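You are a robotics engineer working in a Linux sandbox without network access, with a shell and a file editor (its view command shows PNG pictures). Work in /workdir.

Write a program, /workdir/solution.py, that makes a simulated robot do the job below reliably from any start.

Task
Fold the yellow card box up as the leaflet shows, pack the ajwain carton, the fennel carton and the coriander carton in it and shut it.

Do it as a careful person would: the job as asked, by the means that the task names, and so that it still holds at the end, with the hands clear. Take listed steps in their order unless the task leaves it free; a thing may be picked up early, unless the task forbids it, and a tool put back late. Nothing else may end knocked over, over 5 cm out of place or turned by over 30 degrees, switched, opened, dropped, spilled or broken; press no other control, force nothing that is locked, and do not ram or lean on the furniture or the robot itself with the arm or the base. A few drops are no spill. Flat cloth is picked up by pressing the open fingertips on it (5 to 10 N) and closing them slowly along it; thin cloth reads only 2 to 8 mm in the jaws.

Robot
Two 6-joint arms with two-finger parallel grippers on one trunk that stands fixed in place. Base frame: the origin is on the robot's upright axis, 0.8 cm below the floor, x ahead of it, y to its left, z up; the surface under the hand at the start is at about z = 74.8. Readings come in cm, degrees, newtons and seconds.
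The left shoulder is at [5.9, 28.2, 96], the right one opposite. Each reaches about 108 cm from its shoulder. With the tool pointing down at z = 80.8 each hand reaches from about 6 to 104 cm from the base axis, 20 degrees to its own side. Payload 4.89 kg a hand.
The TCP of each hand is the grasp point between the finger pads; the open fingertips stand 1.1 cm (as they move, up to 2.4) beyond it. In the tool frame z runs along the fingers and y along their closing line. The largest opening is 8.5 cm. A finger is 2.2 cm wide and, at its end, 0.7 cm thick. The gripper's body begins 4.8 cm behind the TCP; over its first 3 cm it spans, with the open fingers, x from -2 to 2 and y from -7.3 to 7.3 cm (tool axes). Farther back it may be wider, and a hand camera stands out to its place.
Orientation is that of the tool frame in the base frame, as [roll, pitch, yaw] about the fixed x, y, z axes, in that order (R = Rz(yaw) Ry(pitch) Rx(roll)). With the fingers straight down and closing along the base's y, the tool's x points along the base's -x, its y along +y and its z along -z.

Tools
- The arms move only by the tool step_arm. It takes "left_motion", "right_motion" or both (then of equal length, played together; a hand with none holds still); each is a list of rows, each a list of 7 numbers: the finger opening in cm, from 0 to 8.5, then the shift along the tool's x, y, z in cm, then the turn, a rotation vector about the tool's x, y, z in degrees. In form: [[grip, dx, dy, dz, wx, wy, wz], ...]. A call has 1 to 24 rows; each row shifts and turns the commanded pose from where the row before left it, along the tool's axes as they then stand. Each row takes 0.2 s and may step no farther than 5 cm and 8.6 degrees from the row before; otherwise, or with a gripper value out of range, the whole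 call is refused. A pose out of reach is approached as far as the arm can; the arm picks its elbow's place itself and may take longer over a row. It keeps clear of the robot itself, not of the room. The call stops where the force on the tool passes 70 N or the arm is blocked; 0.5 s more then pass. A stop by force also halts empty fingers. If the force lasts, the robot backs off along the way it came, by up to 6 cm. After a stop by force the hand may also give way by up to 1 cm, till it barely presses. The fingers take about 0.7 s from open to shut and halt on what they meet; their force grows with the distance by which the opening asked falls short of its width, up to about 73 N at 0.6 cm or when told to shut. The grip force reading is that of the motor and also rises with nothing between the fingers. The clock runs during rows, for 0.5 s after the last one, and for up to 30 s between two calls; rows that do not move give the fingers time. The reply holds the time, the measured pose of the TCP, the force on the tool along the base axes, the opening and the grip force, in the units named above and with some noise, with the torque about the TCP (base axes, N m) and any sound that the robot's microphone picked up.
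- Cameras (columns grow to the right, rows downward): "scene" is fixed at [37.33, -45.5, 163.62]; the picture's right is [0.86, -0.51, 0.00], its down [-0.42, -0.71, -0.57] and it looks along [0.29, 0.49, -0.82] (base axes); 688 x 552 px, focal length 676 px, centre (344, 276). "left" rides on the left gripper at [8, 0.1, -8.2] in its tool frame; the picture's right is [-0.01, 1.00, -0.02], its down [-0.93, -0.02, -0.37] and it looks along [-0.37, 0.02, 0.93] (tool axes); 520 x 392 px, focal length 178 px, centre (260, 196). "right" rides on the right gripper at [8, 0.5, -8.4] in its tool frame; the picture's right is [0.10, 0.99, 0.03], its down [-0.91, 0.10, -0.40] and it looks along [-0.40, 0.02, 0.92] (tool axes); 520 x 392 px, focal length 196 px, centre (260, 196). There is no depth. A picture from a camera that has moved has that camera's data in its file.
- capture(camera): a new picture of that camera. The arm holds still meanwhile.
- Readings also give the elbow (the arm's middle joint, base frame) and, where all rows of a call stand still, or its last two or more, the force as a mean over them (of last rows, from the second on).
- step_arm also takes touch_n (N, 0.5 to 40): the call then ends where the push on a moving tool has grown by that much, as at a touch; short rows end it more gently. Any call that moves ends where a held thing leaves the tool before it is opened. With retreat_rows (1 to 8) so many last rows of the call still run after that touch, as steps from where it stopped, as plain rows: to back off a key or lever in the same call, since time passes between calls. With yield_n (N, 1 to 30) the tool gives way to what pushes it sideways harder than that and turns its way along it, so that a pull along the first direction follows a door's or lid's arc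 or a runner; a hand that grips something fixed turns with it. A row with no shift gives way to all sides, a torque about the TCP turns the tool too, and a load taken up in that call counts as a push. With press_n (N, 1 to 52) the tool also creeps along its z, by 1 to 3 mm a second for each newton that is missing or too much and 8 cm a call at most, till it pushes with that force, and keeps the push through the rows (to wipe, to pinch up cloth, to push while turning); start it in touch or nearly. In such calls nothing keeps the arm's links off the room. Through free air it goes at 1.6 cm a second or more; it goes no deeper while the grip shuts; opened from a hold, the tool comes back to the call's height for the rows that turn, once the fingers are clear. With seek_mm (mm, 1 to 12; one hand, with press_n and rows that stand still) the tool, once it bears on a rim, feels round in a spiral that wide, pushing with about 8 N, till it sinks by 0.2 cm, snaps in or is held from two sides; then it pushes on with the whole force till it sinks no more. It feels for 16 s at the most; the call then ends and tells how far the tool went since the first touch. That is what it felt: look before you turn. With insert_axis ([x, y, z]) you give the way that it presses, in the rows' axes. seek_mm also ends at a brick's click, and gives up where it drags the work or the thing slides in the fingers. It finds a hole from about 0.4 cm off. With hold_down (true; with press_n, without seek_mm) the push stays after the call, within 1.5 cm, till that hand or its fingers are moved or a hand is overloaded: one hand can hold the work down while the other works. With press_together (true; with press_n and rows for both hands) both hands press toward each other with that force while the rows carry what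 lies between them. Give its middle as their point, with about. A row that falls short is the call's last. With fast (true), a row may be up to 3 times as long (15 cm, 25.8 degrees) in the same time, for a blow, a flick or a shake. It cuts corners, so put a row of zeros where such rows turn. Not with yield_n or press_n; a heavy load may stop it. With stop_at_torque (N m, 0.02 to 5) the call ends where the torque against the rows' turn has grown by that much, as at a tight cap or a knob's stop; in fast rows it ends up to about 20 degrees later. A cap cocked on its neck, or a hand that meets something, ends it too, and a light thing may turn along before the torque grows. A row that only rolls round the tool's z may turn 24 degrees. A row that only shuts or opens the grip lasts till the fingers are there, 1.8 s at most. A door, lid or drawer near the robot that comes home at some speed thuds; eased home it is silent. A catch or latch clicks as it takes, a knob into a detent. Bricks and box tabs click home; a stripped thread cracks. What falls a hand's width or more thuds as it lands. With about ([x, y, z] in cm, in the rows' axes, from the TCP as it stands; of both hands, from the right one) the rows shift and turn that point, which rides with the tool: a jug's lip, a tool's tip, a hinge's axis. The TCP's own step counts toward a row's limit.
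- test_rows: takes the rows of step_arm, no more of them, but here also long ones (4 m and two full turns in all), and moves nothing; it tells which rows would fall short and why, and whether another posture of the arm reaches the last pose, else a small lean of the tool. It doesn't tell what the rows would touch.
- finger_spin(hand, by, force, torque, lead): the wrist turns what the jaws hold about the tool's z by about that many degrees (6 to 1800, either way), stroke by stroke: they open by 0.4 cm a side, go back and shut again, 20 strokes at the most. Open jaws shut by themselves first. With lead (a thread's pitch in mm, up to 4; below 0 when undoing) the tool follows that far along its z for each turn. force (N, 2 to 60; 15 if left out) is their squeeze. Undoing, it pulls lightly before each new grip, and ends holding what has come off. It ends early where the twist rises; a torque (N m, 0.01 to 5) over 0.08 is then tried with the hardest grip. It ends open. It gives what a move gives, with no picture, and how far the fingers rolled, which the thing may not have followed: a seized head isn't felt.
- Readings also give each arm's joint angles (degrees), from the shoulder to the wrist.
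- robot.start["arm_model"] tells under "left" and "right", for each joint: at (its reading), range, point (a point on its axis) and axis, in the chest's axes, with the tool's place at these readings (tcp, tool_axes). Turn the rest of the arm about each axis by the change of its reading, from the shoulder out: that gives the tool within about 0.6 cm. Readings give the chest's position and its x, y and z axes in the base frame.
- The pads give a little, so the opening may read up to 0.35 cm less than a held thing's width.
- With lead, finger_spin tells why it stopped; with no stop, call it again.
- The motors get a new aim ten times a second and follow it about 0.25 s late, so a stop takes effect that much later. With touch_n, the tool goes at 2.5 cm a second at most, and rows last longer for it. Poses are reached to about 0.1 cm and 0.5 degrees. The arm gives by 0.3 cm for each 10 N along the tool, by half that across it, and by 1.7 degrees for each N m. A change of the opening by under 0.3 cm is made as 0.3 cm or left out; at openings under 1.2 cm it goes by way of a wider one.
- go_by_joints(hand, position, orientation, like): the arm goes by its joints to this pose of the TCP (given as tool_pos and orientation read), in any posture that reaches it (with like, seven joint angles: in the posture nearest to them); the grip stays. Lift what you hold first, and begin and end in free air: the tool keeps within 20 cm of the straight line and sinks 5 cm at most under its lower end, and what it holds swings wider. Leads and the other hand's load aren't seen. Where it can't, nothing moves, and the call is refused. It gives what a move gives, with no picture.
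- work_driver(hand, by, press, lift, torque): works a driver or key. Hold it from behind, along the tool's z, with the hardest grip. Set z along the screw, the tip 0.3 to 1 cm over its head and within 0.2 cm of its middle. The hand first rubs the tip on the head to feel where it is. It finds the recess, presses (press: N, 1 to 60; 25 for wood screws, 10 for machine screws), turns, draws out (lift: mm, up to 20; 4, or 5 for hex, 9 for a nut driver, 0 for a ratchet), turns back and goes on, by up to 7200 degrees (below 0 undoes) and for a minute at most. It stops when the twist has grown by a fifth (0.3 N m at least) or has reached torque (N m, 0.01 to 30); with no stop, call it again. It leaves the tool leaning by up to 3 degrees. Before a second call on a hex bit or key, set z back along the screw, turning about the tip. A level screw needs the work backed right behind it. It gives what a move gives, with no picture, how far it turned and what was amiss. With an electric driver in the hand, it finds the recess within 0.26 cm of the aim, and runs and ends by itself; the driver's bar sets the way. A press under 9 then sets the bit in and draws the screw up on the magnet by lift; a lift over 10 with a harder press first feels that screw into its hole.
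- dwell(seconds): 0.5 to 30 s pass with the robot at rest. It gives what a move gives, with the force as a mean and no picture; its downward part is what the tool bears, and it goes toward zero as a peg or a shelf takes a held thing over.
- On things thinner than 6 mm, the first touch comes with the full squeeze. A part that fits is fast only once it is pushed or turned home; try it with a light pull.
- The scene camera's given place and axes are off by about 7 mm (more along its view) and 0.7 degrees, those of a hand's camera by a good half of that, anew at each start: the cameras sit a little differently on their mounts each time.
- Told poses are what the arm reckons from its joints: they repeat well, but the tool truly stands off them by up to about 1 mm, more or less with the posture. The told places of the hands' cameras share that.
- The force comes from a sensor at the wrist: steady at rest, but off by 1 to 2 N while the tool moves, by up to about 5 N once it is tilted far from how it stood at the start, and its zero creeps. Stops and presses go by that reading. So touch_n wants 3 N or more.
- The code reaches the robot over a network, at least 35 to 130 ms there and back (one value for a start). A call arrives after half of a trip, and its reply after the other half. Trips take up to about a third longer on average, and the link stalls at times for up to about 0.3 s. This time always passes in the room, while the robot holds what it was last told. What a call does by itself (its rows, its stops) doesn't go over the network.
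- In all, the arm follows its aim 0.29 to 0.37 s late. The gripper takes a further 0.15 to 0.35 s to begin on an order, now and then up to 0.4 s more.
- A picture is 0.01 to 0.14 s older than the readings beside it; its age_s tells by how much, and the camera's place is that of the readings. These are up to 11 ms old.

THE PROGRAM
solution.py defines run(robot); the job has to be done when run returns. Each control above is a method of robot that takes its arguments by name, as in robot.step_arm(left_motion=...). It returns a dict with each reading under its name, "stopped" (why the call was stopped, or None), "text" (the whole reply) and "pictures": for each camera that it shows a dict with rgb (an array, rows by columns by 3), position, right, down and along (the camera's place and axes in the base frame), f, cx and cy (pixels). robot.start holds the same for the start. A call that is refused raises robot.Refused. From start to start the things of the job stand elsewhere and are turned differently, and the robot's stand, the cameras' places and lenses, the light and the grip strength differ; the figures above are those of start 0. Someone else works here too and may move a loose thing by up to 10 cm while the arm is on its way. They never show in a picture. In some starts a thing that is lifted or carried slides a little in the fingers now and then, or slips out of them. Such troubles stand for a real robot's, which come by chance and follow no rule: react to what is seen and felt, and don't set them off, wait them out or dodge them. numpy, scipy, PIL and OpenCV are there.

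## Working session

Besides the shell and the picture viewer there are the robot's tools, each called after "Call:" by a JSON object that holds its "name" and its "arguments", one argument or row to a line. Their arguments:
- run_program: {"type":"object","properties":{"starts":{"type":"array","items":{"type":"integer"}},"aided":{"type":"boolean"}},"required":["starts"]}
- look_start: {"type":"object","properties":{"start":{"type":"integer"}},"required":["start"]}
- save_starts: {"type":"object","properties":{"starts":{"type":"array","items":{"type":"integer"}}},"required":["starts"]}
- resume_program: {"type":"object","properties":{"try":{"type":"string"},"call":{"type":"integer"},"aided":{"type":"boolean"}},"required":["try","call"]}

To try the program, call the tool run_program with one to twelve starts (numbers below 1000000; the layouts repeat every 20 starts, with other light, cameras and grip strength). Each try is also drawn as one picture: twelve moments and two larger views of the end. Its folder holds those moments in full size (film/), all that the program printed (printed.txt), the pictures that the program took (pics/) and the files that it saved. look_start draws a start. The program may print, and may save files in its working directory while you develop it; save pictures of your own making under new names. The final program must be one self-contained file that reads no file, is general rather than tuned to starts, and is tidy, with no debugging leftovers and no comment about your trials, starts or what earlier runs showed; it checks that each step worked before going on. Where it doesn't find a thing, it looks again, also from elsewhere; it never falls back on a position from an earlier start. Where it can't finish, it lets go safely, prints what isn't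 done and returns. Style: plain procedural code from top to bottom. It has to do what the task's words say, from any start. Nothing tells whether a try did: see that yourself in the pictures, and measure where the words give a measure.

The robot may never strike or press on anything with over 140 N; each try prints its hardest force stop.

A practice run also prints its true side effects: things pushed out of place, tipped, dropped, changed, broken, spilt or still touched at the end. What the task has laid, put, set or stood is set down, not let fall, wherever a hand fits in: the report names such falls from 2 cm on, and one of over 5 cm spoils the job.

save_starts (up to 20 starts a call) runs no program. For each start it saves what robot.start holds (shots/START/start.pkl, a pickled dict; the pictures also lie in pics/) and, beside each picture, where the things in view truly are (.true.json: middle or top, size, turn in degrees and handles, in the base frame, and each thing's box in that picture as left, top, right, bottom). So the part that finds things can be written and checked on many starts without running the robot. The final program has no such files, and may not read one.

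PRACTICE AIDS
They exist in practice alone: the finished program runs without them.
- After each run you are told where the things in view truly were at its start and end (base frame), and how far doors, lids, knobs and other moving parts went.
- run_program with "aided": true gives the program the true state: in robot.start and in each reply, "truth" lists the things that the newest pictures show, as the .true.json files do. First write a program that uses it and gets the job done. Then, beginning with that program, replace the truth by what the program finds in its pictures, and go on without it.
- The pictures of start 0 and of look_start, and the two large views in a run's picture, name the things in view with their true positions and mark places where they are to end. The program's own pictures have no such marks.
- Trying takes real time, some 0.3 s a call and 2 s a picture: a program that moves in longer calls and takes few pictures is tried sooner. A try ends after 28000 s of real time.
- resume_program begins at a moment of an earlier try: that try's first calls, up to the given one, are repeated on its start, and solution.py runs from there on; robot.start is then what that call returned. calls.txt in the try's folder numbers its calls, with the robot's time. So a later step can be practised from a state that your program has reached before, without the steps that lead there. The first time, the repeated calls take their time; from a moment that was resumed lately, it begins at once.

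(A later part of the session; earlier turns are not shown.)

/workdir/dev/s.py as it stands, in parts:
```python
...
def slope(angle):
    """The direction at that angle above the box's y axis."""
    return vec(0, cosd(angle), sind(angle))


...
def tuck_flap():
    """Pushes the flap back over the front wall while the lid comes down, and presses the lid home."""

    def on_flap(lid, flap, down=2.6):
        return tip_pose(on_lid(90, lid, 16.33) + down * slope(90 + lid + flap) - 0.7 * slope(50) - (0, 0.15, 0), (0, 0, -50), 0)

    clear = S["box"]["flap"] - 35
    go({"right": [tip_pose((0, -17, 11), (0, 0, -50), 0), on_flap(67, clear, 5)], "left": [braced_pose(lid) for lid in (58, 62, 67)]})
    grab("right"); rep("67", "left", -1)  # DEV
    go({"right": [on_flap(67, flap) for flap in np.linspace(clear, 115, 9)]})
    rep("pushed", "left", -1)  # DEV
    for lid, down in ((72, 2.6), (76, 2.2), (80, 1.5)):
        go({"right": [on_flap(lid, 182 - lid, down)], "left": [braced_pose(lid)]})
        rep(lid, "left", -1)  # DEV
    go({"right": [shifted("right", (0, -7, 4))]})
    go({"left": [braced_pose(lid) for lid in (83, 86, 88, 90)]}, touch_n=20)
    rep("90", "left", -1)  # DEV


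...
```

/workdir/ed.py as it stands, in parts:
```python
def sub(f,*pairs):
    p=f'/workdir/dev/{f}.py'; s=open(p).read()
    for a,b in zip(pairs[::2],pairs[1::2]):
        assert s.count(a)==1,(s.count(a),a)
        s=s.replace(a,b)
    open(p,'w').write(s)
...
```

View /workdir/runs/052_start3/film.png

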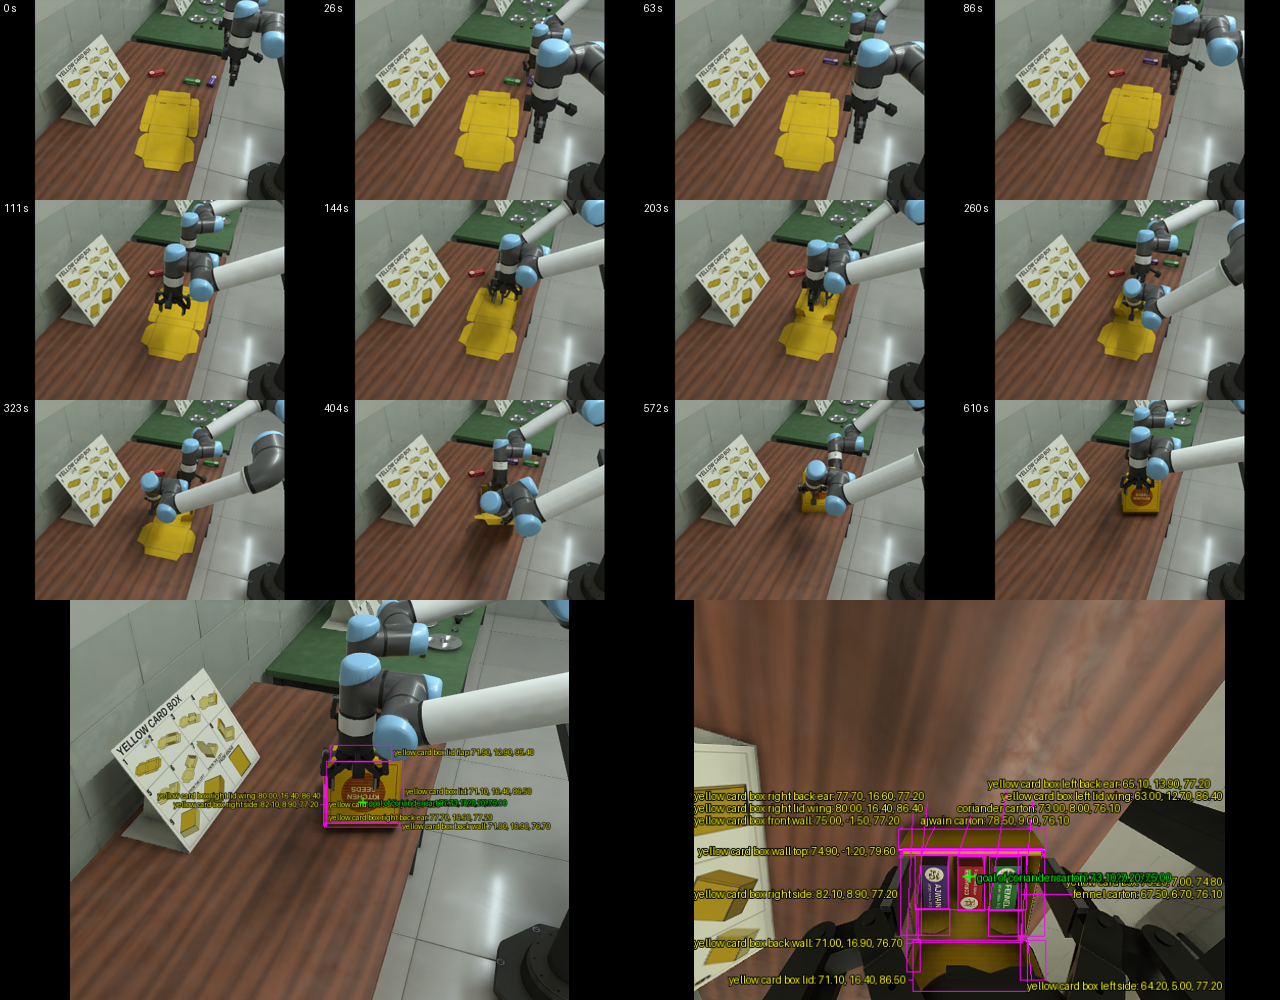

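```bash
cd /workdir && sed -n 168,186p dev/s.py; cat dev/v.py
```

```text
    hinge, out, length = vec(0, -8.65, 0.15), vec(0, -1, 0), 10.1
    hold_for("right")
    if S["box"][name] < 9:
        S["bite"] = min(S.get("bite", 0.35) + 0.15, 0.8)
        bites = {a: S["bite"] + np.interp(a, [0, 10, 25, 50], [0, 0.05, 0.15, 0.2]) for a in (0, 2, 5, 9, 13, 17, 21, 25, 30, 35, 40, 46, 52)}
        lift_edge("right", hinge, out, length, 0, 16, bites)
        _, at = outer_finger(hinge, out, 0, 16, 7.5)
        go({"right": [at(8, 9), at(11, 7)]})
        rep("off")  # DEV
    _, at = outer_finger(vec(0, 0, 0), out, 0, 12, 5.5)
    under = [at(20, 9), at(20, 3), at(19.6, 0.95), at(19, 0.95)]
    up = [at(8.35 + length * cosd(a), length * sind(a) - 1.05) for a in range(15, 95, 8)]
    tipped = lambda a: at(8.4 - 4.1 * sind(a) + 0.15 * cosd(a), 4.95 + 4.1 * cosd(a) + 0.15 * sind(a))
    go({"right": under + up + [tipped(a) for a in (20, 40, 60, 65)]})
    rep("tipped")  # DEV
    back = [tipped(a) for a in (45, 25, 0)] + [at(11, 8.7), at(14, 7.5), at(16.5, 7), at(17, 11)]
    go({"right": back})
    lift("left")
    look({"right": [over(0, -12, 17, 0)], "left": [over(0, 15, 16, -90)]}, name, {name: 47, "wall top": 16, "near side": 74, "far side": 74})

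# The blank, lying flat in its own frame: x across, y from the front wall to the lid.
# Each panel has its parent and its outline; the first two corners are the ends of its crease.
CARD = 0.3
PANELS = {
    "base": (None, [(9.15, -8.65), (9.15, 8.65), (-9.15, 8.65), (-9.15, -8.65)]),
    "front wall": ("base", [(9.15, -8.65), (-9.15, -8.65), (-9.15, -13.45), (9.15, -13.45)]),
    "wall top": ("front wall", [(9.15, -13.45), (-9.15, -13.45), (-9.15, -14.15), (9.15, -14.15)]),
    "inner wall": ("wall top", [(8.85, -14.15), (-8.85, -14.15), (-8.62, -18.75), (-6.9, -18.75), (-6.7, -19.05), (-3.5, -19.05),
                                (-3.3, -18.75), (3.3, -18.75), (3.5, -19.05), (6.7, -19.05), (6.9, -18.75), (8.62, -18.75)]),
    "back wall": ("base", [(-9.15, 8.65), (9.15, 8.65), (9.15, 13.45), (-9.15, 13.45)]),
    "lid": ("back wall", [(-8.7, 13.45), (8.7, 13.45), (8.7, 29.78), (-8.7, 29.78)]),
    "flap": ("lid", [(-8.17, 29.78), (8.17, 29.78), (7.03, 33.71), (-7.03, 33.71)]),
    "far side": ("base", [(9.15, 8.32), (9.15, -8.32), (13.95, -8.32), (13.95, 8.32)]),
    "far front ear": ("far side", [(13.77, -8.32), (9.5, -8.32), (9.5, -14.3), (12.8, -14.3), (13.77, -12.3)]),
    "far back ear": ("far side", [(9.5, 8.32), (13.77, 8.32), (13.77, 11.9), (12.8, 13.87), (9.5, 13.87)]),
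    "far wing": ("lid", [(8.7, 29.12), (8.7, 13.89), (9.55, 14.2), (10.2, 14.75), (11.25, 15.92), (12.64, 18.45), (12.64, 27.47)]),
}
for name, (parent, outline) in list(PANELS.items()):
    if name.startswith("far"):
        PANELS[name.replace("far", "near")] = (parent.replace("far", "near"), [(-x, y) for x, y in outline[1::-1] + outline[:1:-1]])
CREASES = list(PANELS)[1:]
# Each thing stands out from the table by one colour channel against another.
CHANNELS = {"box": (1, 2), "ajwain": (2, 1), "fennel": (1, 0), "coriander": (0, 1)}
CARTONS = list(CHANNELS)[1:]
MOUNT = {(hand, k): spread for hand in HANDS for k, spread in enumerate((0.4, 0.4, 0.6, 0.5, 0.5, 0.5))}
CELL = 0.5
GRID = np.stack(np.meshgrid(np.arange(20, 115, CELL), np.arange(-75, 85, CELL), indexing="ij"), -1)


def view(name, picture):
    """A hand camera's picture, made ready for measuring."""
    rgb = cv2.GaussianBlur(np.asarray(picture["rgb"], np.float32), (0, 0), 0.7)
    return dict(name=name, rgb=rgb, position=vec(*picture["position"]), f=picture["f"], centre=vec(picture["cx"], picture["cy"]),
                axes=np.column_stack([picture["right"], picture["down"], picture["along"]]),
                hands=np.vstack([hand_spheres((*measured(h), opening(h))) for h in HANDS]))


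def hidden(shot, points):
    """Which of the points lie behind a hand in the picture."""
    rays, centres = points - shot["position"], shot["hands"][:, :3] - shot["position"]
    far = np.linalg.norm(rays, axis=-1, keepdims=True)
    ahead = rays / far @ centres.T
    tangent = (centres ** 2).sum(1) - shot["hands"][:, 3] ** 2
    return ((tangent > 0) & (ahead > 0) & (ahead < far) & (ahead ** 2 > tangent)).any(-1)


def shade(shot, thing):
    """How much each pixel has the thing's colour; the white print on a carton is filled in."""
    if thing not in shot:
        more, less = (shot["rgb"][..., k] for k in CHANNELS[thing])
        shot[thing] = (more - less) / 100
        if thing != "box":
            size = int(np.clip(2 * shot["f"] / (shot["position"][2] - S["box"]["z"]), 5, 30)) * 2 + 1
            patch = cv2.getStructuringElement(cv2.MORPH_ELLIPSE, (size, size))
            shot[thing] = cv2.morphologyEx(2 * (more - less) / (more + less + 60), cv2.MORPH_CLOSE, patch)
    return shot[thing]


def camera(shot, state):
    off = vec(*(state.get((shot["name"], k), S["mount"].get((shot["name"], k), 0)) for k in range(6)))
    return shot["position"] + shot["axes"] @ off[:3], shot["axes"] @ rot(off[3:])


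def project(shot, points, state={}):
    eye, axes = camera(shot, state)
    p = (points - eye) @ axes
    return shot["centre"] + shot["f"] * p[..., :2] / np.maximum(p[..., 2:], 0.5)


def sample(image, pixels):
    """The picture's values at a table of pixels; NaN outside it."""
    pixels = pixels.astype(np.float32)
    values = cv2.remap(image, pixels[..., 0], pixels[..., 1], cv2.INTER_LINEAR)
    values[((pixels < 1) | (pixels > vec(*image.shape[1::-1]) - 2)).any(-1)] = np.nan
    return values


def panels(state):
    """The middle plane of each panel in the box frame: its corners and the normal of its inner face."""
    placed, out = {None: (np.eye(3), UP * CARD / 2)}, {}
    for name, (parent, outline) in PANELS.items():
        corners = np.c_[outline, np.zeros(len(outline))]
        turn, shift = placed[parent]
        if parent and state[name]:
            fold = rot(np.sign(corners[1] - corners[0]) * state[name])
            turn, shift = turn @ fold, shift + turn @ (corners[0] - fold @ corners[0])
        placed[name] = turn, shift
        out[name] = corners @ turn.T + shift, turn[:, 2]
    return out


def faces(state, eye):
    """The thing's faces that are turned to the eye, in the base frame."""
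    origin, axes = vec(state["x"], state["y"], state["z"]), rot(UP * state["yaw"])
    eye = (eye - origin) @ axes
    if state["thing"] == "box":
        out = [corners + normal * np.sign((eye - corners[0]) @ normal) * CARD / 2 for corners, normal in panels(state).values()]
    else:
        half = vec(state["length"], state["width"], state["height"]) / 2
        square = vec([1, -1, -1], [1, 1, -1], [1, 1, 1], [1, -1, 1])
        out = [np.roll(square, k, 1) * half * np.sign(eye) + UP * half[2] for k in range(3)]
    return [origin + face @ axes.T for face in out]


def face_at(shot, state, outlines, pixels):
    """Which of the faces shows at each pixel; -1 for none."""
    eye, axes = camera(shot, state)
    rays = np.c_[(pixels - shot["centre"]) / shot["f"], np.ones(len(pixels))] @ axes.T
    nearest, depth = np.full(len(pixels), -1), np.full(len(pixels), np.inf)
    for k, face in enumerate(outlines):
        u = face[1] - face[0]
        normal = np.cross(u, face[2] - face[1])
        plane = np.c_[u, np.cross(normal, u)]
        far = (face[0] - eye) @ normal / (rays @ normal + 1e-12)
        a = (face - eye) @ plane - (rays * far[:, None] @ plane)[:, None]
        b = np.roll(a, 1, 1)
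        crossings = ((a[..., 1] > 0) != (b[..., 1] > 0)) & ((a[..., 0] * b[..., 1] > a[..., 1] * b[..., 0]) == (b[..., 1] > a[..., 1]))
        hit = (crossings.sum(1) % 2 == 1) & (far > 0) & (far < depth)
        nearest[hit], depth[hit] = k, far[hit]
    return nearest


def edge_points(shot, state):
    """Points on the edges that should show in a picture, as weights on the faces' corners, with their outward normals there."""
    outlines = faces(state, shot["position"])
    corners = np.vstack(outlines)
    rows, first = [], 0
    for k, face in enumerate(outlines):
        for i, length in enumerate(np.linalg.norm(np.roll(face, -1, 0) - face, axis=1)):
            n = int(length / 0.6)
            rows += [(k, first + i, first + (i + 1) % len(face), k > 0 and i > 0, (t + 0.5) / n) for t in range(n)]
        first += len(face)
    rows = np.array(rows)
    face, start, end, cut = rows[:, :4].T.astype(int)
    weights = np.eye(first)[start] * (1 - rows[:, 4:]) + np.eye(first)[end] * rows[:, 4:]
    pixels = project(shot, weights @ corners, state)
    along = project(shot, weights @ corners + 0.01 * (corners[end] - corners[start]), state) - pixels
    normals = along[:, ::-1] * (1, -1) / (np.linalg.norm(along, axis=1, keepdims=True) + 1e-9)
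    one, other = face_at(shot, state, outlines, np.vstack([pixels - 2.5 * normals, pixels + 2.5 * normals])).reshape(2, -1)
    normals[one != face] *= -1
    beyond = np.where(one == face, other, one)
    shows = beyond < 0
    if state["thing"] == "box":
        parents = np.array([list(PANELS).index(parent or "base") for parent, _ in PANELS.values()])
        raised = (weights @ corners)[:, 2] > state["z"] + 1.5
        shows |= (cut > 0) & raised & (parents[beyond] != face)
    shows &= ~hidden(shot, weights @ corners)
    keep = shows & ((one == face) != (other == face)) & (abs(pixels / shot["centre"] - 1) < 0.97).all(1)
    return weights[keep], pixels[keep], normals[keep], face[keep], beyond[keep] >= 0


def edge_steps(shot, thing, pixels, normals, within, reach):
    """The fall of the thing's colour across each edge point, at each whole pixel up to reach from it."""
    line = pixels[:, None] + np.arange(-reach - 1, reach + 2)[:, None] * normals[:, None]
    across = normals[:, None, ::-1] * (1.5, -1.5)
    falls = [sample(shade(shot, thing), line + k * across) for k in (-1, 0, 1)]
    falls = np.nan_to_num([f[:, :-2] - f[:, 2:] for f in falls])
    return np.where(within[:, None], abs(falls.mean(0)), falls.mean(0)) - falls.std(0)


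def find_edges(shot, state, reach):
    weights, pixels, normals, face, within = edge_points(shot, state)
    if not len(face):
        return weights, pixels, normals, np.zeros(0), np.zeros(0), face
    falls = edge_steps(shot, state["thing"], pixels, normals, within, reach + 1)
    offsets = np.arange(-reach, reach + 1)
    best = (falls[:, 1:-1] * (1 - 0.5 * (offsets / reach) ** 2)).argmax(1)
    before, peak, after = (falls[np.arange(len(best)), best + k] for k in range(3))
    off = offsets[best] + np.clip((after - before) / 2 / np.maximum(2 * peak - before - after, 1e-6), -0.5, 0.5)
    trust = np.clip(peak / 0.06 - 0.4, 0, 1) * (peak >= np.maximum(before, after))
    return weights, pixels + off[:, None] * normals, normals, trust, off, face


def fit(shots, state, spreads, reaches=(12, 6, 3, 2)):
    """Moves the given values of the state, each within about its spread, till the thing's edges lie on those in the pictures."""
    keys, spread = list(spreads), vec(*spreads.values())
    prior = vec(*(state[k] if k in state else S["mount"][k] for k in keys))
    change = np.zeros(len(keys))

    def changed(by):
        return {**state, **dict(zip(keys, prior + by * spread))}

    def misses(by):
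        moved = changed(by)
        return np.concatenate([((project(shot, weights @ np.vstack(faces(moved, shot["position"])), moved) - targets) * normals).sum(1)
                               for shot, (weights, targets, normals, *_) in zip(shots, found)])

    for reach in reaches:
        found = [find_edges(shot, changed(change), reach) for shot in shots]
        trust = np.concatenate([f[3] for f in found])
        miss = misses(change)
        slopes = np.column_stack([(misses(change + 1e-4 * unit) - miss) / 1e-4 for unit in np.eye(len(keys))])
        step = np.zeros(len(keys))
        for scale in np.geomspace(reach / 1.5, 0.25 + reach / 8, 8):
            weighted = slopes.T * trust / (1 + ((miss + slopes @ step) / scale) ** 2) ** 2 / (2 + reach)
            step = -np.linalg.solve(weighted @ slopes + np.eye(len(keys)), weighted @ miss + change)
        change += step
    return changed(change)


def agreement(shots, state, parts=None):
    """The share of the thing's edges, or of those of some panels, that the pictures show where the state has them."""
    hits = []
    for shot in shots:
        *_, trust, off, face = find_edges(shot, state, 3)
        chosen = np.isin(face, [list(PANELS).index(p) for p in parts]) if parts else face >= 0
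        hits += list((trust * (abs(off) < 1.3))[chosen])
    return sum(hits) / (len(hits) + 3)


def plan_view(shot, image, height):
    """A picture's values as seen from above, on GRID at that height; NaN where it doesn't show them."""
    points = np.dstack([GRID, np.full(GRID.shape[:2], height)])
    return np.where(hidden(shot, points), np.nan, sample(image, project(shot, points)))


def search(shots, state, count=2):
    """The likeliest places and turns of a thing anywhere on the table."""
    box = state["thing"] == "box"
    height = state["z"] + (CARD if box else state["height"])
    plans = np.array([plan_view(shot, shade(shot, state["thing"]), height) for shot in shots])
    plan = np.clip(np.nansum(plans, 0) / np.maximum(np.isfinite(plans).sum(0), 1), 0, None)
    size = 80 if box else 16
    outlines = faces({**state, "x": 0, "y": 0, "yaw": 0}, vec(1, 1, 1000))
    best = []
    for yaw in range(-180, 180 if box else 0, 6):
        inside = np.zeros((2 * size + 1, 2 * size + 1), np.float32)
        for face in outlines:
            cv2.fillPoly(inside, [np.round((face @ rot(UP * yaw).T)[:, 1::-1] / CELL + size).astype(np.int32)], 1)
        rim = cv2.dilate(inside, cv2.getStructuringElement(cv2.MORPH_ELLIPSE, (11, 11) if box else (7, 7))) - inside
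        score = cv2.filter2D(plan, -1, inside / inside.sum() - rim / rim.sum(), borderType=cv2.BORDER_REPLICATE)
        if not box:
            score[on_table(GRID @ (1, 1j)) < 0] = 0
        x, y = GRID.reshape(-1, 2)[score.argmax()]
        best.append((score.max(), {**state, "x": x, "y": y, "yaw": yaw}))
    peaks = [b for k, b in enumerate(best) if b[0] >= max(best[k - 1][0], best[(k + 1) % len(best)][0])]
    return [b[1] for b in sorted(peaks, key=lambda b: -b[0])[:count]]


def find_border(plans, centre, headings, distances, length):
    """The straight piece of line at which the wood's colour ends, as its middle and its outward direction."""
    best = -np.inf, None, None
    for out in turned(headings):
        spots = centre + out * (distances[:, None] + 1j * np.arange(-45, 46))
        cells = (np.dstack([spots.real, spots.imag]) - GRID[0, 0])[..., ::-1] / CELL
        falls = 0
        for plan in plans:
            warmth = sample(plan, cells)
            fall = np.minimum(warmth[:-6] - warmth[6:], 1.5 * (warmth[2:-4] - warmth[4:-2]))
            falls += np.clip(np.nan_to_num(fall), -0.1, 0.15)
        score = cv2.blur(falls, (length, 1), borderType=cv2.BORDER_CONSTANT)
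        if score.max() > best[0]:
            best = score.max(), spots[3:-3].flat[score.argmax()], out
    return best[1:]


def place(state):
    return complex(state["x"], state["y"])


def survey_table(shots):
    """Finds the table's front edge, its right end and the foot of the leaflet."""
    centre, turn = place(S["box"]), turned(S["box"]["yaw"])
    covered = beside_blank((GRID @ (1, 1j) - centre) / turn) < 1
    plans = []
    for shot in shots:
        red, blue = shot["rgb"][..., 0], shot["rgb"][..., 2]
        plans.append(np.where(covered, np.nan, plan_view(shot, (red - blue) / (red + blue + 60), S["box"]["z"])))
    S["front"] = find_border(plans, 60 + 5j, np.arange(155, 206), np.arange(-10, 36, CELL), 81)
    heading = np.angle(-S["front"][1], deg=True)
    S["leaflet"] = find_border(plans, centre + 7j * turn, heading + np.arange(-20, 21), np.arange(8, 55, CELL), 43)
    S["end"] = find_border(plans, 70, heading + np.arange(-92, -87), np.arange(15, 72, CELL), 51)


def beside_blank(spots):
    """How far spots of the box frame lie outside the flat blank."""
    return np.minimum(np.maximum(abs(spots.real) - 13.95, abs(spots.imag - 7.4) - 21.7),
                      np.maximum(abs(spots.real) - 8.85, abs(spots.imag - 7.3) - 26.4))


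def on_table(spots):
    """How far spots lie inside the table's edges."""
    return np.minimum(*(((middle - spots) / out).real for middle, out in (S["front"], S["end"])))


def leaflet_gap(spots, height=0.0):
    """How far points lie from the leaflet, which leans back from its foot."""
    behind = (spots - S["leaflet"][0]) / S["leaflet"][1]
    return np.maximum(height * cosd(54) - behind.real * sind(54), np.maximum(abs(behind.imag) - 21.5, height - 27))


def evidence(shots, state):
    """The edge points that the pictures bear out, less a share of those that they should."""
    found = [find_edges(shot, state, 3) for shot in shots]
    return sum((trust * np.exp(-(off / 2) ** 2) - 0.3).sum() for *_, trust, off, _ in found)


def best_fit(shots, guesses, spreads):
    return max((fit(shots, guess, spreads, (16, 10, 6, 3, 2)) for guess in guesses), key=lambda state: evidence(shots, state))


def nudged(state, shift, turn=0):
    return {**state, "x": state["x"] + shift.real, "y": state["y"] + shift.imag, "yaw": state["yaw"] + turn}


def pictures(*hands):
    wait(0.5)
    return [view(hand, grab(hand)) for hand in hands]  # DEV
    return [view(hand, S["robot"].capture(camera=hand)["pictures"][hand]) for hand in hands]


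def set_box(state):
    S["mount"].update({key: state.pop(key) for key in MOUNT if key in state})
    state["yaw"] = np.angle(turned(state["yaw"]), deg=True)
    S.update(box=state, origin=vec(state["x"], state["y"], state["z"]), axes=rot(UP * state["yaw"]))


def locate_box(shots, loose={}):
    """Brings the box's place, and the values named as loose, up to date; returns whether the pictures show it."""
    spreads = {"x": 2, "y": 2, "yaw": 6, **loose}
    before = S["box"]  # DEV
    box = fit(shots, S["box"], spreads, (10, 6, 3, 2))
    if agreement(shots, box) < 0.45:
        shifts = [0j, *(5 * turned(np.arange(0, 360, 60))), *(9 * turned(np.arange(15, 360, 30)))]
        nearby = [nudged(S["box"], shift, turn) for shift in shifts for turn in (-18, 0, 18)]
        box = best_fit(shots, [box] + search(shots, S["box"]) + nearby * int(S["box"]["near side"] > 10), spreads)
    note(shots, before, box, loose)  # DEV
    if agreement(shots, box) < 0.3:
        return False
    set_box(box)
    return True


def locate_carton(shots, name):
    """Brings a carton's place and size up to date; returns whether the pictures show it."""
    carton = search(shots, dict(thing=name, z=S["box"]["z"], length=9.6, width=4.0, height=2.2), 1)[0]
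    carton["z"] += CARD * (abs(place(carton) - place(S["box"])) < 9)
    guesses = [nudged(carton, along * turned(carton["yaw"])) for along in (-1.6, 0, 1.6)]
    spreads = dict(x=1, y=1, yaw=8, length=0.6, width=0.3, height=0.1)
    carton = best_fit(shots, guesses, spreads)
    if agreement(shots, carton) < 0.6:
        carton = best_fit(shots, [carton] + [{**guess, "width": 2.2, "height": 4.0} for guess in guesses], spreads)
    note(shots, guesses[1], carton, {})  # DEV
    if agreement(shots, carton) < 0.5:
        return False
    S["cartons"][name] = carton
    return True
```

```bash
cd /workdir && cat dev/p.py; cat dev/e25.py; grep -A30 "== 9" runs/051_start0/log.txt; cat ed.py lk lg
```

```text
def lookout(hand, ahead=58, aside=38, spin=0):
    return vec(ahead, HANDS[hand] * aside, S["box"]["z"] + 32), aim(HANDS[hand] * spin), 8.5


def seek_box(loose={}):
    """Looks for the box from high up, from one place after another."""
    for ahead, aside, spin in ((58, 32, 0), (60, 24, -70), (68, 45, -30), (48, 30, 30)):
        go({hand: [lookout(hand, ahead, aside, spin)] for hand in HANDS})
        if locate_box(pictures(*HANDS), loose):
            return
    raise RuntimeError("the box is not to be seen")


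def seek_carton(name):
    for ahead, aside, spin in ((64, 12, -70), (48, 25, 0), (72, 30, 40), (62, -8, -90), (56, 40, -110)):
        go({"left": [lookout("left", 55, 55)], "right": [lookout("right", ahead, aside, spin)]})
        if locate_carton(pictures("right"), name):
            return
    raise RuntimeError(f"the {name} carton is not to be seen")


def survey():
    """Finds the blank, the table's height and edges, the leaflet and the cartons, and how the cameras sit."""
    set_box(dict(thing="box", x=65, y=10, z=74.0, yaw=0, **dict.fromkeys(CREASES, 0.0)))
    shots = [view(hand, S["robot"].start["pictures"][hand]) for hand in HANDS]
    for left, right in (((60, 40, 0), (50, 26, 0)), ((58, 28, -70), (64, 16, -70))):
        go({"left": [lookout("left", *left)], "right": [lookout("right", *right)]})
        shots += pictures(*HANDS)
    set_box(best_fit(shots, search(shots, S["box"]), dict(x=3, y=3, z=2, yaw=6)))
    if not locate_box(shots, {"z": 1, **MOUNT}):
        seek_box({"z": 2})
    hand, other = sorted(HANDS, key=lambda h: np.linalg.norm(S["shoulder"][h] - S["origin"]))
    above = lambda z: tip_pose((0, 3, z), (-S["box"]["yaw"] - 50 * HANDS[hand], 0, 0), 4)
    go({hand: [above(12), above(2.5)], other: [lookout(other)]})
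    if not go({hand: [above(-2)]}, 0.2, touch_n=4):
        raise RuntimeError("the table is not where it was seen")
    set_box({**S["box"], "z": S["box"]["z"] + tip_now(hand)[2] - CARD})
    set_box(fit(shots, S["box"], {"x": 2, "y": 2, "yaw": 6, **MOUNT}, (8, 5, 3, 2, 2)))
    go({hand: [above(15), lookout(hand)]})
    survey_table(shots)
    S["cartons"] = {}
    for name in CARTONS:
        if not locate_carton(shots[1::2], name):
            seek_carton(name)
    if not locate_box(pictures(*HANDS)):
        seek_box()


def slack(hand, pose, shift=0j, turn=1 + 0j):
    """What a pose leaves to spare of the arm's reach and of the gap to the leaflet, once it is turned and shifted on the table."""
    p, axes, _ = pose
    shoulder, along = S["shoulder"][hand], complex(*axes[:2, 2]) * turn
    wrist = shift + turn * complex(*p[:2]) - 24.2 * along - complex(*shoulder[:2])
    ahead = np.sqrt(np.maximum(abs(wrist) ** 2 - 13.4 ** 2, 1))
    heading = wrist / (ahead - 13.4j * HANDS[hand])
    last_link = -axes[2, 2] + 1j * (along / heading).real
    stretch = abs(ahead + 1j * (p[2] - 24.2 * axes[2, 2] - shoulder[2]) - 10 * last_link / abs(last_link))
    gaps = [leaflet_gap(shift + turn * complex(x, y), z - S["box"]["z"]) - radius for x, y, z, radius in hand_spheres(pose)]
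    return np.min([81 - stretch] + gaps, 0)


def carton_pose(carton, way, height, grip):
    """The pose with the fingertips on either side of a carton, that high above its foot."""
    axes = aim(*way)
    return vec(carton["x"], carton["y"], carton["z"] + height) - axes[:, 2] * tip_length(carton["width"]), axes, grip


def carton_outline(carton):
    corners = np.outer((1, -1), carton["length"] * vec(-0.5, 0, 0.5) + 0.5j * carton["width"]).ravel()
    return place(carton) + turned(carton["yaw"]) * corners


def choose_grasp(carton):
    options = []
    for hand, side in HANDS.items():
        toward = turned(np.angle(complex(*S["shoulder"][hand][:2]) - place(carton), deg=True))
        for spin in np.arange((carton["yaw"] + 130) % 180 - 130, 130, 180):
            for lean in (0, 4, 8, 12):
                way = (spin, lean * toward.real, lean * toward.imag)
                spare = min(slack(hand, carton_pose(carton, way, height, carton["width"] + 1.4)) for height in (0.95, 8))
                options.append((min(spare, 0.8) - 0.04 * lean - 0.001 * abs(spin + 40 * side) - 0.2 * side, hand, way))
    return max(options)[1:]


def make_room(hand, spots):
    """A pose for the other hand that is out of the way while this one works at those spots."""
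    other = "left" if hand == "right" else "right"
    return {other: [lookout(other, 55, max(40, max(np.imag(spots) * HANDS[other]) + 38))]}


def squeeze():
    return S["reply"][S["carrier"] + "_finger_force"]


def pick_carton(name):
    """Takes hold of a carton, closing in small steps till it is just felt; returns whether that worked."""
    carton = S["cartons"][name]
    hand, way = choose_grasp(carton)
    S["carrier"] = hand
    hover = carton_pose(carton, way, 8, 8.5)
    high = hover[0] + UP * 10 + 0.05 * (S["shoulder"][hand] - hover[0]), *hover[1:]
    far = np.linalg.norm(hover[0] - S["pose"][hand][0]) > 12
    go({hand: [high] * int(far) + [hover], **make_room(hand, [place(carton), place(S["box"])])})
    if not locate_carton(pictures(hand), name):
        go({hand: [high]})
        seek_carton(name)
        return False
    seen = S["cartons"][name]
    twist = (seen["yaw"] - way[0] + 90) % 180 - 90
    if abs(place(seen) - place(carton)) > 2 or abs(twist) > 12:
        return False
    at = lambda height, grip: carton_pose(seen, (way[0] + twist, *way[1:]), height, grip)
    wide = seen["width"] + 1.2
    go({hand: [at(8, wide), at(seen["height"] + 0.8, wide)]})
    shots = pictures(hand)
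    log("  near", name, round(agreement(shots, fit(shots, seen, dict(x=0.3, y=0.3, z=0.2, yaw=2), (10, 6, 3))), 2))  # DEV
    if agreement(shots, fit(shots, seen, dict(x=0.3, y=0.3, z=0.2, yaw=2), (10, 6, 3))) > 0.25:
        if not go({hand: [at(0.95, wide)]}, 0.5, touch_n=4):
            for grip in min(seen["width"], S.get("felt", 8) + 0.04) - np.arange(0, 0.5, 0.04):
                go({hand: [at(0.95, grip + 0.45), at(0.95, grip)]})
                log(f"  grip {grip:.2f} {squeeze()}")  # DEV
                if squeeze() > 1.5:
                    S["felt"] = max(grip, S.get("felt", 0))
                    return True
    go({hand: [shifted(hand, (0, 0, 0), wide), at(8, wide)]})
    return False


def move_carton(name, spot, spin, into_box=False):
    """Sets a carton down at a spot, its length along the given spin of the hand, and makes sure that it lies there."""
    for _ in range(7):
        if not pick_carton(name):
            continue
        hand, carton = S["carrier"], S["cartons"][name]
        grip, S["events"] = S["pose"][hand][2], ""
        there = {**carton, "x": spot.real, "y": spot.imag, "z": S["box"]["z"] + CARD * into_box}
        at = lambda height, wider=0, shift=0j: carton_pose(nudged(there, shift), (spin, 0, 0), height, grip + wider)
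        if not into_box:
            path = [shifted(hand, UP * 3.3), at(4.2)]
        elif abs(place(carton) - place(S["box"])) < 19 or local(vec(carton["x"], carton["y"], 0))[1] > -14:
            path = [shifted(hand, UP * 6), at(6.7)]
        else:
            path = [shifted(hand, UP * 3.3), at(4, 0, -17 * turned(spin)), at(6.7, 0, -16 * turned(spin)), at(6.7)]
        go({hand: path}, 2.5)
        log(f"  carried {squeeze()}")  # DEV
        if "held thing left" not in S["events"]:
            go({hand: [at(0.95)]}, 0.5, touch_n=4)
        go({hand: [shifted(hand, (0, 0, 0), grip + 0.55), at(7, 0.55), at(13, 8.5 - grip)]})
        if not locate_carton(pictures(hand), name):
            seek_carton(name)
        miss = (place(S["cartons"][name]) - spot) / turned(spin)
        if abs(miss.real) < 1.5 and abs(miss.imag) < 0.6 and abs(sind(S["cartons"][name]["yaw"] - spin)) < 0.15:
            return
    raise RuntimeError(f"the {name} carton could not be set down in its place")


def room(needs, centre, turn):
    """What the box would leave to spare at other places: for the hands' poses, and for spots that have to be on the table."""
    poses, spots = needs
    by = turn / turned(S["box"]["yaw"])
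    spare = [slack(hand, pose, centre - by * place(S["box"]), by) for hand, pose in poses]
    spare += [measure(centre + turn * spot) for spot in spots for measure in (on_table, leaflet_gap)]
    return np.min(spare + [(18 - abs(np.angle(turn, deg=True))) / 2, centre.imag + 4], 0)


def carton_room(centre, turn, names=CARTONS):
    return np.min([beside_blank((spot - centre) / turn) for name in names for spot in carton_outline(S["cartons"][name])], 0)


def best_place(needs, least_gap=-np.inf):
    """The place and turn for the box with enough to spare, at least that gap to the cartons and a short way to go."""
    x, y, yaw = (v.ravel() for v in np.mgrid[50:85:0.5, -5:30:1.0, -16:17:2.0])
    centre, turn = x + 1j * y, turned(yaw)
    way = abs(centre - place(S["box"])) + 15 * abs(turn - turned(S["box"]["yaw"]))
    gap = carton_room(centre, turn)
    k = np.argmax(np.minimum(room(needs, centre, turn), 3) + 0.03 * np.clip(gap, -8, 5) - 0.02 * way - 100 * (gap < least_gap))
    return centre[k], turn[k]


def park_carton(name, centre, turn):
    """Puts a carton where it is clear of the blank, as that lies now and as it is to lie."""
    spots = GRID[::2, ::2].reshape(-1, 2) @ (1, 1j)
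    clear = np.minimum(beside_blank((spots - centre) / turn) - 3, beside_blank((spots - place(S["box"])) / turned(S["box"]["yaw"])))
    spare = [on_table(spots) - 7, leaflet_gap(spots) - 12, clear - 7]
    spare += [abs(spots - spot) - 7.5 for other in CARTONS if other != name for spot in carton_outline(S["cartons"][other])]
    for hand in ("right", choose_grasp(S["cartons"][name])[0]):
        spare.append(23 - abs(abs(spots - complex(*S["shoulder"][hand][:2])) - 62))
    score = 10 * np.minimum(np.min(spare, 0), 0) + np.minimum(clear, 20) - 0.1 * abs(spots - centre + 30j) - 10 * (spots.imag > centre.imag)
    move_carton(name, spots[score.argmax()], np.angle(-S["front"][1], deg=True))


def push_arcs():
    """Pushes with two fingertips on an edge, which the blank follows without slipping: the spot and inward direction
    of the edge, and the shift and turn of the box frame along the way."""
    edges = [(-19.05j, 1j), (33.71j, -1j)]
    edges += [(complex(side * x, y), -side) for side in (1, -1) for x, y in ((13.9, -8), (13.95, -1), (13.9, 6.5), (12.64, 23))]
    middle, gyration, travel = 7j, 17.5, np.r_[0:8:1.0, 8:29:2.0]
    rows = [(spot, inward, inward * turned(slant), spot + 1j * inward * offset - middle)
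            for spot, inward in edges for slant in (-12, 0, 12) for offset in (-2.5, 0, 2.5)]
    spot, inward, way, arm = np.array(rows).T[..., None]
    angle = (np.conj(arm) * way).imag / gyration ** 2 * travel
    turn = np.exp(1j * angle)
    return spot, inward, middle + way * travel * np.exp(0.5j * angle) * np.sinc(angle / 2 / np.pi) - turn * middle, turn


def blank_room(centre, turn):
    """How far the sliding blank is from the leaflet, the cartons and from tipping off the table."""
    corners = [complex(side * x, y) for side in (1, -1) for x, y in ((8.8, -19), (13.8, -14), (14, 12), (12.7, 28), (7, 33.7))]
    foot, out = S["leaflet"]
    spare = [leaflet_gap(centre + turn * corner) for corner in corners]
    spare += [beside_blank((foot + end * out - centre) / turn) for end in (-21.5j, 21.5j)]
    middle = centre + 6.5j * turn
    return np.min(spare + [carton_room(centre, turn), on_table(middle) - 6, 25 - ((middle - foot) / out).imag], 0)


def pusher_room(spot, across):
    """What each hand has to spare at the spots, its fingers spread along the given direction, both on the table or both beyond it."""
    fingers = np.array([spot + 4 * across, spot - 4 * across])
    inside = on_table(fingers)
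    spare = [np.maximum(inside.min(0) - 1.8, -inside.max(0) - 3.5), *(leaflet_gap(fingers) - 2)]
    spare += [leaflet_gap(spot + knuckle * across, 4) - 3 for knuckle in (7, -7)]
    spare += [abs(fingers - p).min(0) - 3.5 for carton in S["cartons"].values() for p in carton_outline(carton)]
    return np.array([np.minimum(np.min(spare, 0), 28.5 - abs(abs(spot - complex(*S["shoulder"][hand][:2])) - 61)) for hand in HANDS])


def plan_push(needs, goal, goal_turn):
    """The first of a short series of pushes to a place with enough room: the hand, its spots and its ways; None if there is none."""
    spot, inward, shift, twist = push_arcs()
    start, start_turn = place(S["box"]), turned(S["box"]["yaw"])
    enough, margin = min(room(needs, goal, goal_turn), 3) - 0.8, min(blank_room(start, start_turn) - 0.1, 1)
    beam, visited = [(start, start_turn, 0, None)], []
    for depth in range(10):
        centre, turn = (np.array([node[k] for node in beam])[:, None, None] for k in (0, 1))
        centre, turn = centre + turn * shift, turn * twist
        able = pusher_room(centre + turn * (spot - 1.4 * inward), 1j * inward * turn) > min(depth, 0.7)
        able = np.logical_and.accumulate(able & (blank_room(centre, turn) > margin), -1)
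        nodes = np.argwhere(able.any(0))
        centre, turn = centre[able.any(0)], turn[able.any(0)]
        cost = abs(centre - goal + 6.5j * (turn - goal_turn)) + 30 * abs(np.angle(turn / goal_turn))
        near = np.flatnonzero(cost < 25)
        spare = np.minimum(room(needs, centre[near], turn[near]), carton_room(centre[near], turn[near]) - 1.5)
        cost[near] = np.where(spare > enough, -100 - 3 * np.minimum(spare, 3.5), cost[near])
        effort = np.array([node[2] for node in beam])[nodes[:, 0]] + 0.15 * nodes[:, 2]
        cost += effort
        cells = np.round(centre / 3) + 1000 * np.round(np.angle(turn) / 0.15)
        order = np.argsort(cost)
        order = order[~np.isin(cells[order], visited) | (cost[order] < 0)]
        chosen = order[np.sort(np.unique(cells[order], return_index=True)[1])[:100]]
        visited += list(cells[chosen])
        beam = [(centre[k], turn[k], effort[k], beam[parent][3] or (arc, step, able[:, parent, arc, step]))
                for k, (parent, arc, step) in zip(chosen, nodes[chosen])]
        if not beam:
            return None
        if cost.min() < 0:
            arc, step, hands = beam[0][3]
            turns = start_turn * twist[arc, :step + 1]
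            spots = start + start_turn * shift[arc, :step + 1] + turns * (spot[arc] - 1.1 * inward[arc])
            hand = max(np.array(list(HANDS))[hands], key=lambda h: HANDS[h] * (spots.imag.mean() - 5))
            S["depth"] = depth + 1  # DEV
            S["planned"] = start + start_turn * shift[arc, step], turns[-1]  # DEV
            return str(hand), spots, turns * inward[arc]
    return None


def push_blank(hand, spots, inward):
    spins = np.degrees(np.unwrap(np.angle(inward)))
    spins -= 180 * np.round(spins.mean() / 180)
    at = lambda spot, spin, z: (vec(spot.real, spot.imag, S["box"]["z"] + z + tip_length(7)), aim(spin), 7)
    first, last = spots[0] - 0.7 * inward[0], spots[-1] - 0.4 * inward[-1]
    home = 0.06 * (complex(*S["shoulder"][hand][:2]) - spots)
    go({hand: [at(first + home[0], spins[0], 16), at(first, spins[0], 6)], **make_room(hand, spots)})
    before = S["box"]
    if not locate_box(pictures(*HANDS)) or abs(place(S["box"]) - place(before)) + abs(S["box"]["yaw"] - before["yaw"]) / 4 < 1.5:
        go({hand: [at(first, spins[0], 1)]})
        go({hand: [at(first, spins[0], -1)]}, 0.25, touch_n=3)
        press = {"press_n": 4} if on_table(first) > 0 else {}
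        go({hand: [at(spot, spin, tip_now(hand)[2]) for spot, spin in zip(spots, spins)]}, 1.5, **press)
        resync(hand)
        go({hand: [at(last, spins[-1], 0.3), at(last, spins[-1], 6), at(last + home[-1], spins[-1], 16)]})
        log("  planned", np.round(S["planned"][0], 1), round(np.angle(S["planned"][1], deg=True)), S["depth"], hand)  # DEV


def place_blank():
    """Slides the blank to where both hands can work on it, after moving cartons that lie in the way."""
    for _ in range(16):
        needs = blank_needs()
        goal = best_place(needs)
        here = place(S["box"]), turned(S["box"]["yaw"])
        placed = room(needs, *here) > min(room(needs, *goal), 3) - 1.6
        log("  room", np.round(room(needs, *here), 1), np.round(room(needs, *goal), 1), goal[0], round(np.angle(goal[1], deg=True)))  # DEV
        in_way = [name for name in CARTONS if carton_room(*(here if placed else goal), [name]) < (2.5 if placed else 4.5)]
        if in_way:
            park_carton(in_way[0], *(here if placed else goal))
        elif placed:
            return
        else:
            push = plan_push(needs, *goal)
            if push:
                push_blank(*push)
            else:
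                park_carton(min(CARTONS, key=lambda name: carton_room(*here, [name])), *goal)
        seek_box()
    raise RuntimeError("the blank could not be brought within reach")
def run(robot):
    begin(robot); setbox()
    bw=37
    go({'right':[funnel(12),funnel(5.1)],'left':[shut(bw,0,gap=2,u=14)]}); hold_down('right',25); rep('hold')
    go({'left':[shut(bw+5,0,u=14),shut(55,0,u=12),shut(63,0,u=10),shut(72,2),shut(80,5),shut(90,8),shut(90,15),shut(90,22)]}); rep('22','left',-1)
    go({'left':[shut(90,24,10.5,1.1),shut(90,26,10.2,2.2),shut(90,28,9.5,2.2),shut(90,30,8.8,2.2)]}); rep('30','left',-1)
    go({'left':[shut(90,l,8.8,2.2) for l in (38,42,46,52,58)]}); rep(58,'left',-1)
    go({'left':[shut(90,60,10,1.5),shut(90,64),shut(90,70)]}); rep(70,'left',-1)
    resync('right')
    go({'right':[shifted('right',(-2,0,2)),shifted('right',(-3,-12,4)),tuck(-12,9),tuck(-9.5,8)]}); shot('scene','right'); rep('front')
    go({'right':[tuck(-6.6,8)],'left':[shut(90,73)]}); shot('right'); rep('tuck')
    go({'right':[tuck(-6.9,7.2)],'left':[shut(90,77)]}); shot('right'); rep('in','left',-1)
    go({'right':[tuck(-7.2,6.7)],'left':[shut(90,81)]}); shot('right'); rep('in','left',-1)
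    if np.linalg.norm(force('left'))>15: shot('left','scene','right'); return
    go({'right':[tuck(-14,10)]}); rep('left it','left',-1)
    for l in (84,89,92,95):
        go({'left':[shut(90,l)]}); rep(l,'left',-1)
    S['reply']=robot.dwell(seconds=3); rep('held','left',-1)
    lift('left',10); shot('left','right','scene'); rep('free','left')
    go({'left':[shifted('left',(0,15,10))]})
    go({'right':[tip_pose((0,-7,9),(90,0,-10),6),tip_pose((0,-7,6.5),(90,0,-10),6)]})
    go({'right':[tip_pose((0,-7,4),(90,0,-10),6)]},.3,touch_n=10); rep('pressed')
    lift('right',15); shot('right','scene'); rep('free')
    S['reply']=robot.dwell(seconds=10); rep('later','left')
== 9 shut the lid t=468.2
472 look37 box a0.66 at 67.0,14.2,5 err -0.0 0.1 0.0 -0.1
477 hold r -9.20 -3.76 3.78 g0.3 F4,6,3  | -0.0 -0.2 0.1
480 swing l -3.02 5.66 10.99 g6.1 F3,3,-0 bw=90 l=29 fbe=90 nbe=90 | 0.1 -0.3 -0.4
480 A r -9.10 -3.81 3.77 g0.3 F4,2,-0  | 0.1 -0.3 -0.4
482 58 l -3.05 3.15 8.87 g6.1 F2,1,1 l=55 | 0.1 -0.3 -0.4
482 B r -9.10 -3.78 3.77 g0.3 F3,3,-0  | 0.1 -0.3 -0.4
484 free l -3.04 3.16 8.94 g6.1 F2,1,1  | 0.1 -0.3 0.1
488 look38 box a0.56 at 67.2,13.7,4 err 0.0 -0.0 0.0 -0.7 bw90/90 l70/69 f54/56
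491 pushed l -3.23 2.76 7.41 g6.1 F1,3,2 l=71 f=103 | -0.0 0.1 0.6
492 73 l -3.03 2.22 7.19 g6.1 F1,4,3  | 0.0 0.1 0.1
492 77 l -2.99 2.03 6.91 g6.1 F2,3,4 l=76 f=99 | 0.0 0.1 0.1
493 80 l -2.99 1.98 6.58 g6.1 F1,3,4 l=79 f=96 | 0.0 0.1 0.1
496 90 l -3.06 1.74 5.23 g6.1 F1,1,4 l=93 f=87 | 0.0 -0.0 0.1
  scan lid 88:101 96:93
507 look39 box a0.70 at 67.1,13.6,4 err -0.1 -0.0 0.0 -0.0 l88/93
529 later r 0.02 -13.89 13.96 g8.5 F0,0,-1  | 0.1 0.0 0.0
== done t=529.0
fw=89 wt=90 iw=89 bw=89 l=93 fs=90 ns=90 nW=90
def sub(f,*pairs):
    p=f'/workdir/dev/{f}.py'; s=open(p).read()
    for a,b in zip(pairs[::2],pairs[1::2]):
        assert s.count(a)==1,(s.count(a),a)
        s=s.replace(a,b)
    open(p,'w').write(s)
def fn(f,name,text):
    import re
    p=f'/workdir/dev/{f}.py'; s=open(p).read(); m=re.search(rf'^def {name}\(.*?(?=^def |\Z)',s,re.S|re.M)
    open(p,'w').write(s[:m.start()]+(text.strip('\n')+('\n\n\n' if m.end()<len(s) else '\n') if text else '')+s[m.end():])
#!/usr/bin/env python3
# lk RUN start:look start:look ...
exec(open('/workdir/dev/vt.py').read()); ims=[]
for a in sys.argv[2:]:
    s,n=a.split(':'); d=load(f'{int(sys.argv[1]):03d}_start{s}',n)
    for sh in d['shots']: im=draw(sh,[d['after']],1); cv2.putText(im,a,(5,25),0,.7,(0,0,255),2); ims.append(im)
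sheet(ims,min(len(ims),3 if len(ims) in(5,6,9) else 4))
#!/bin/bash
date; d=$(ls -d /workdir/runs/* | tail -1); echo $d; grep -v "STOP.*changed by as much" $d/log.txt | cut -c1-220
```

```bash
cd /workdir && python3 - <<'E'
from ed import *
sub('s',"- 0.7 * slope(50) - (0, 0.15, 0), (0, 0, -50), 0)","- (0, 0.05, 0.54), (0, 0, -50), 0)",
"np.linspace(clear, 115, 9)","np.linspace(clear, 106, 9)",
"[on_flap(lid, 182 - lid, down)]","[on_flap(lid, 106, down)]")
E
./mk 9 051_start3 9
```

```text
['307 560.7 s dwell']
```

Call:
{"name": "resume_program", "arguments": {
  "try": "051_start3",
  "call": 307,
  "aided": true
}}

```text
start 3: the program ran to its end; ended at 604 s after 25 calls; force stops 0; side effects: none; picture: runs/053_start3/film.png
truly, at the start (base frame, cm): yellow card box middle [75.7, 17.5, 74.8], turned 4.0 degrees; ajwain carton middle [57.1, -14.6, 75.8], turned 77.0 degrees; yellow card box inside top [75.7, 17.6, 75.0], turned 4.0 degrees; fennel carton middle [68.4, -11.8, 75.8], turned -6.0 degrees; coriander carton middle [90.4, -15.9, 75.8], turned -146.0 degrees; yellow card box left back ear middle [63.5, 27.8, 74.8], turned to 0.0 degrees (shut 90.0, open 0.0); yellow card box left side middle [64.2, 16.8, 74.8], turned to 0.0 degrees (shut 90.0, open 0.0); yellow card box left front ear middle [64.9, 5.5, 74.8], turned to -0.0 degrees (shut 90.0, open 0.0); yellow card box left lid wing middle [63.8, 38.7, 74.8], turned to 0.0 degrees (shut 90.0, open 0.0); yellow card box inner wall middle [76.8, 1.0, 74.8], turned to 0.0 degrees (shut 90.0, open 0.0); yellow card box back wall middle [75.0, 28.5, 74.8], turned to -0.0 degrees (shut 90.0, open 0.0); yellow card box wall top middle [76.6, 3.7, 74.8], turned to -0.0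 degrees (shut 90.0, open 0.0); yellow card box front wall middle [76.4, 6.4, 74.8], turned to -0.0 degrees (shut 90.0, open 0.0); yellow card box lid middle [74.4, 39.1, 74.8], turned to 0.0 degrees (shut 90.0, open 0.0)
truly, at the end (base frame, cm): yellow card box wall top middle [75.1, -1.4, 79.6], turned to 89.2 degrees (shut 90.0, open 0.0); yellow card box lid flap middle [74.9, -0.6, 78.0], turned to 88.0 degrees (shut 90.0, open 0.0); yellow card box front wall middle [75.1, -1.8, 77.2], turned to 89.4 degrees (shut 90.0, open 0.0); yellow card box lid middle [73.1, 7.4, 79.8], turned to 91.4 degrees (shut 90.0, open 0.0); yellow card box back wall middle [71.4, 15.3, 77.2], turned to 87.2 degrees (shut 90.0, open 0.0); yellow card box right lid wing middle [81.7, 8.9, 78.0], turned to 89.0 degrees (shut 90.0, open 0.0); yellow card box right side middle [82.2, 8.7, 77.2], turned to 90.2 degrees (shut 90.0, open 0.0); yellow card box left side middle [64.3, 4.7, 77.2], turned to 90.1 degrees (shut 90.0, open 0.0); leaflet middle [116.7, 11.9, 87.9], turned -97.0 degrees
truly, parts that move: yellow card box left back ear turns from 90 (shut) to 0 (open) degrees: 0 at the start, 0 to 90 on the way, 89.4 at the end; yellow card box left side turns from 90 (shut) to 0 (open) degrees: 0 at the start, 0 to 90.6 on the way, 90.1 at the end; yellow card box left front ear turns from 90 (shut) to 0 (open) degrees: -0 at the start, -0 to -0 on the way, -0 at the end; yellow card box left lid wing turns from 90 (shut) to 0 (open) degrees: 0 at the start, 0 to 88.9 on the way, 88.6 at the end; yellow card box inner wall turns from 90 (shut) to 0 (open) degrees: 0 at the start, 0 to 89.9 on the way, 89.9 at the end; yellow card box back wall turns from 90 (shut) to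 0 (open) degrees: -0 at the start, -0 to 90.5 on the way, 87.2 at the end; yellow card box wall top turns from 90 (shut) to 0 (open) degrees: -0 at the start, -0 to 89.2 on the way, 89.2 at the end; yellow card box front wall turns from 90 (shut) to 0 (open) degrees: -0 at the start, -0 to 89.4 on the way, 89.4 at the end
```

```bash
cd /workdir && ./lg
```

```text
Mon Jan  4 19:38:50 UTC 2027
/workdir/runs/053_start3
== 9 shut the lid t=560.7
565 look1 box a0.61 at 73.2,6.8,13 err -0.1 0.0 -0.0 -0.4
569 hold r -9.12 -3.80 3.90 g0.3 F-0,0,3 fw=89 wt=89 iw=90 bw=31 f=55 fs=90 fW=89 ns=90 nbe=86 nW=89 | 0.0 -0.0 0.2
572 swing l 1.25 5.71 11.45 g6.6 F-1,2,1 bw=90 l=27 fbe=90 | 0.0 -0.2 -0.4
572 A r -9.15 -3.92 3.91 g0.3 F-1,-2,4  | 0.0 -0.2 -0.4
574 58 l 1.17 4.91 8.21 g6.6 F-2,1,4 l=51 | 0.0 -0.2 -0.4
574 B r -9.16 -3.90 3.91 g0.3 F-1,-2,4  | 0.0 -0.2 -0.4
578 braced l 0.07 8.84 4.24 g6.6 F-2,2,2 nbe=90 | 0.0 -0.2 -0.4
580 free l 0.13 3.87 8.72 g6.6 F-2,1,3  | 0.0 -0.4 -0.4
583 67 l 0.11 3.21 7.59 g6.6 F-2,1,2 l=62 | 0.0 -0.6 -0.4
586 pushed l 0.12 3.26 7.53 g6.7 F-2,4,0 l=67 f=104 | 0.1 0.2 -0.0
587 72 l 0.16 3.09 7.10 g6.7 F-2,3,2 l=73 | 0.1 0.2 -0.3
588 76 l 0.16 2.97 6.73 g6.7 F-1,4,2 l=75 | 0.0 0.2 -0.5
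589 80 l 0.21 2.83 6.51 g6.7 F-3,4,5  | 0.1 0.2 -0.4
591 90 l 0.10 2.67 5.21 g6.6 F-1,0,2 bw=87 l=91 f=88 | 0.0 -0.1 -0.3
  scan lid 88:113 136:67
603 look2 box a0.77 at 73.3,6.7,12 err 0.0 -0.0 -0.0 -0.1 l88/91
== done t=602.7
fw=89 wt=89 bw=87 l=91 f=88 fs=90 fW=89 ns=90
```

```bash
cd /workdir && ./mk
```

```text
(no output)
```

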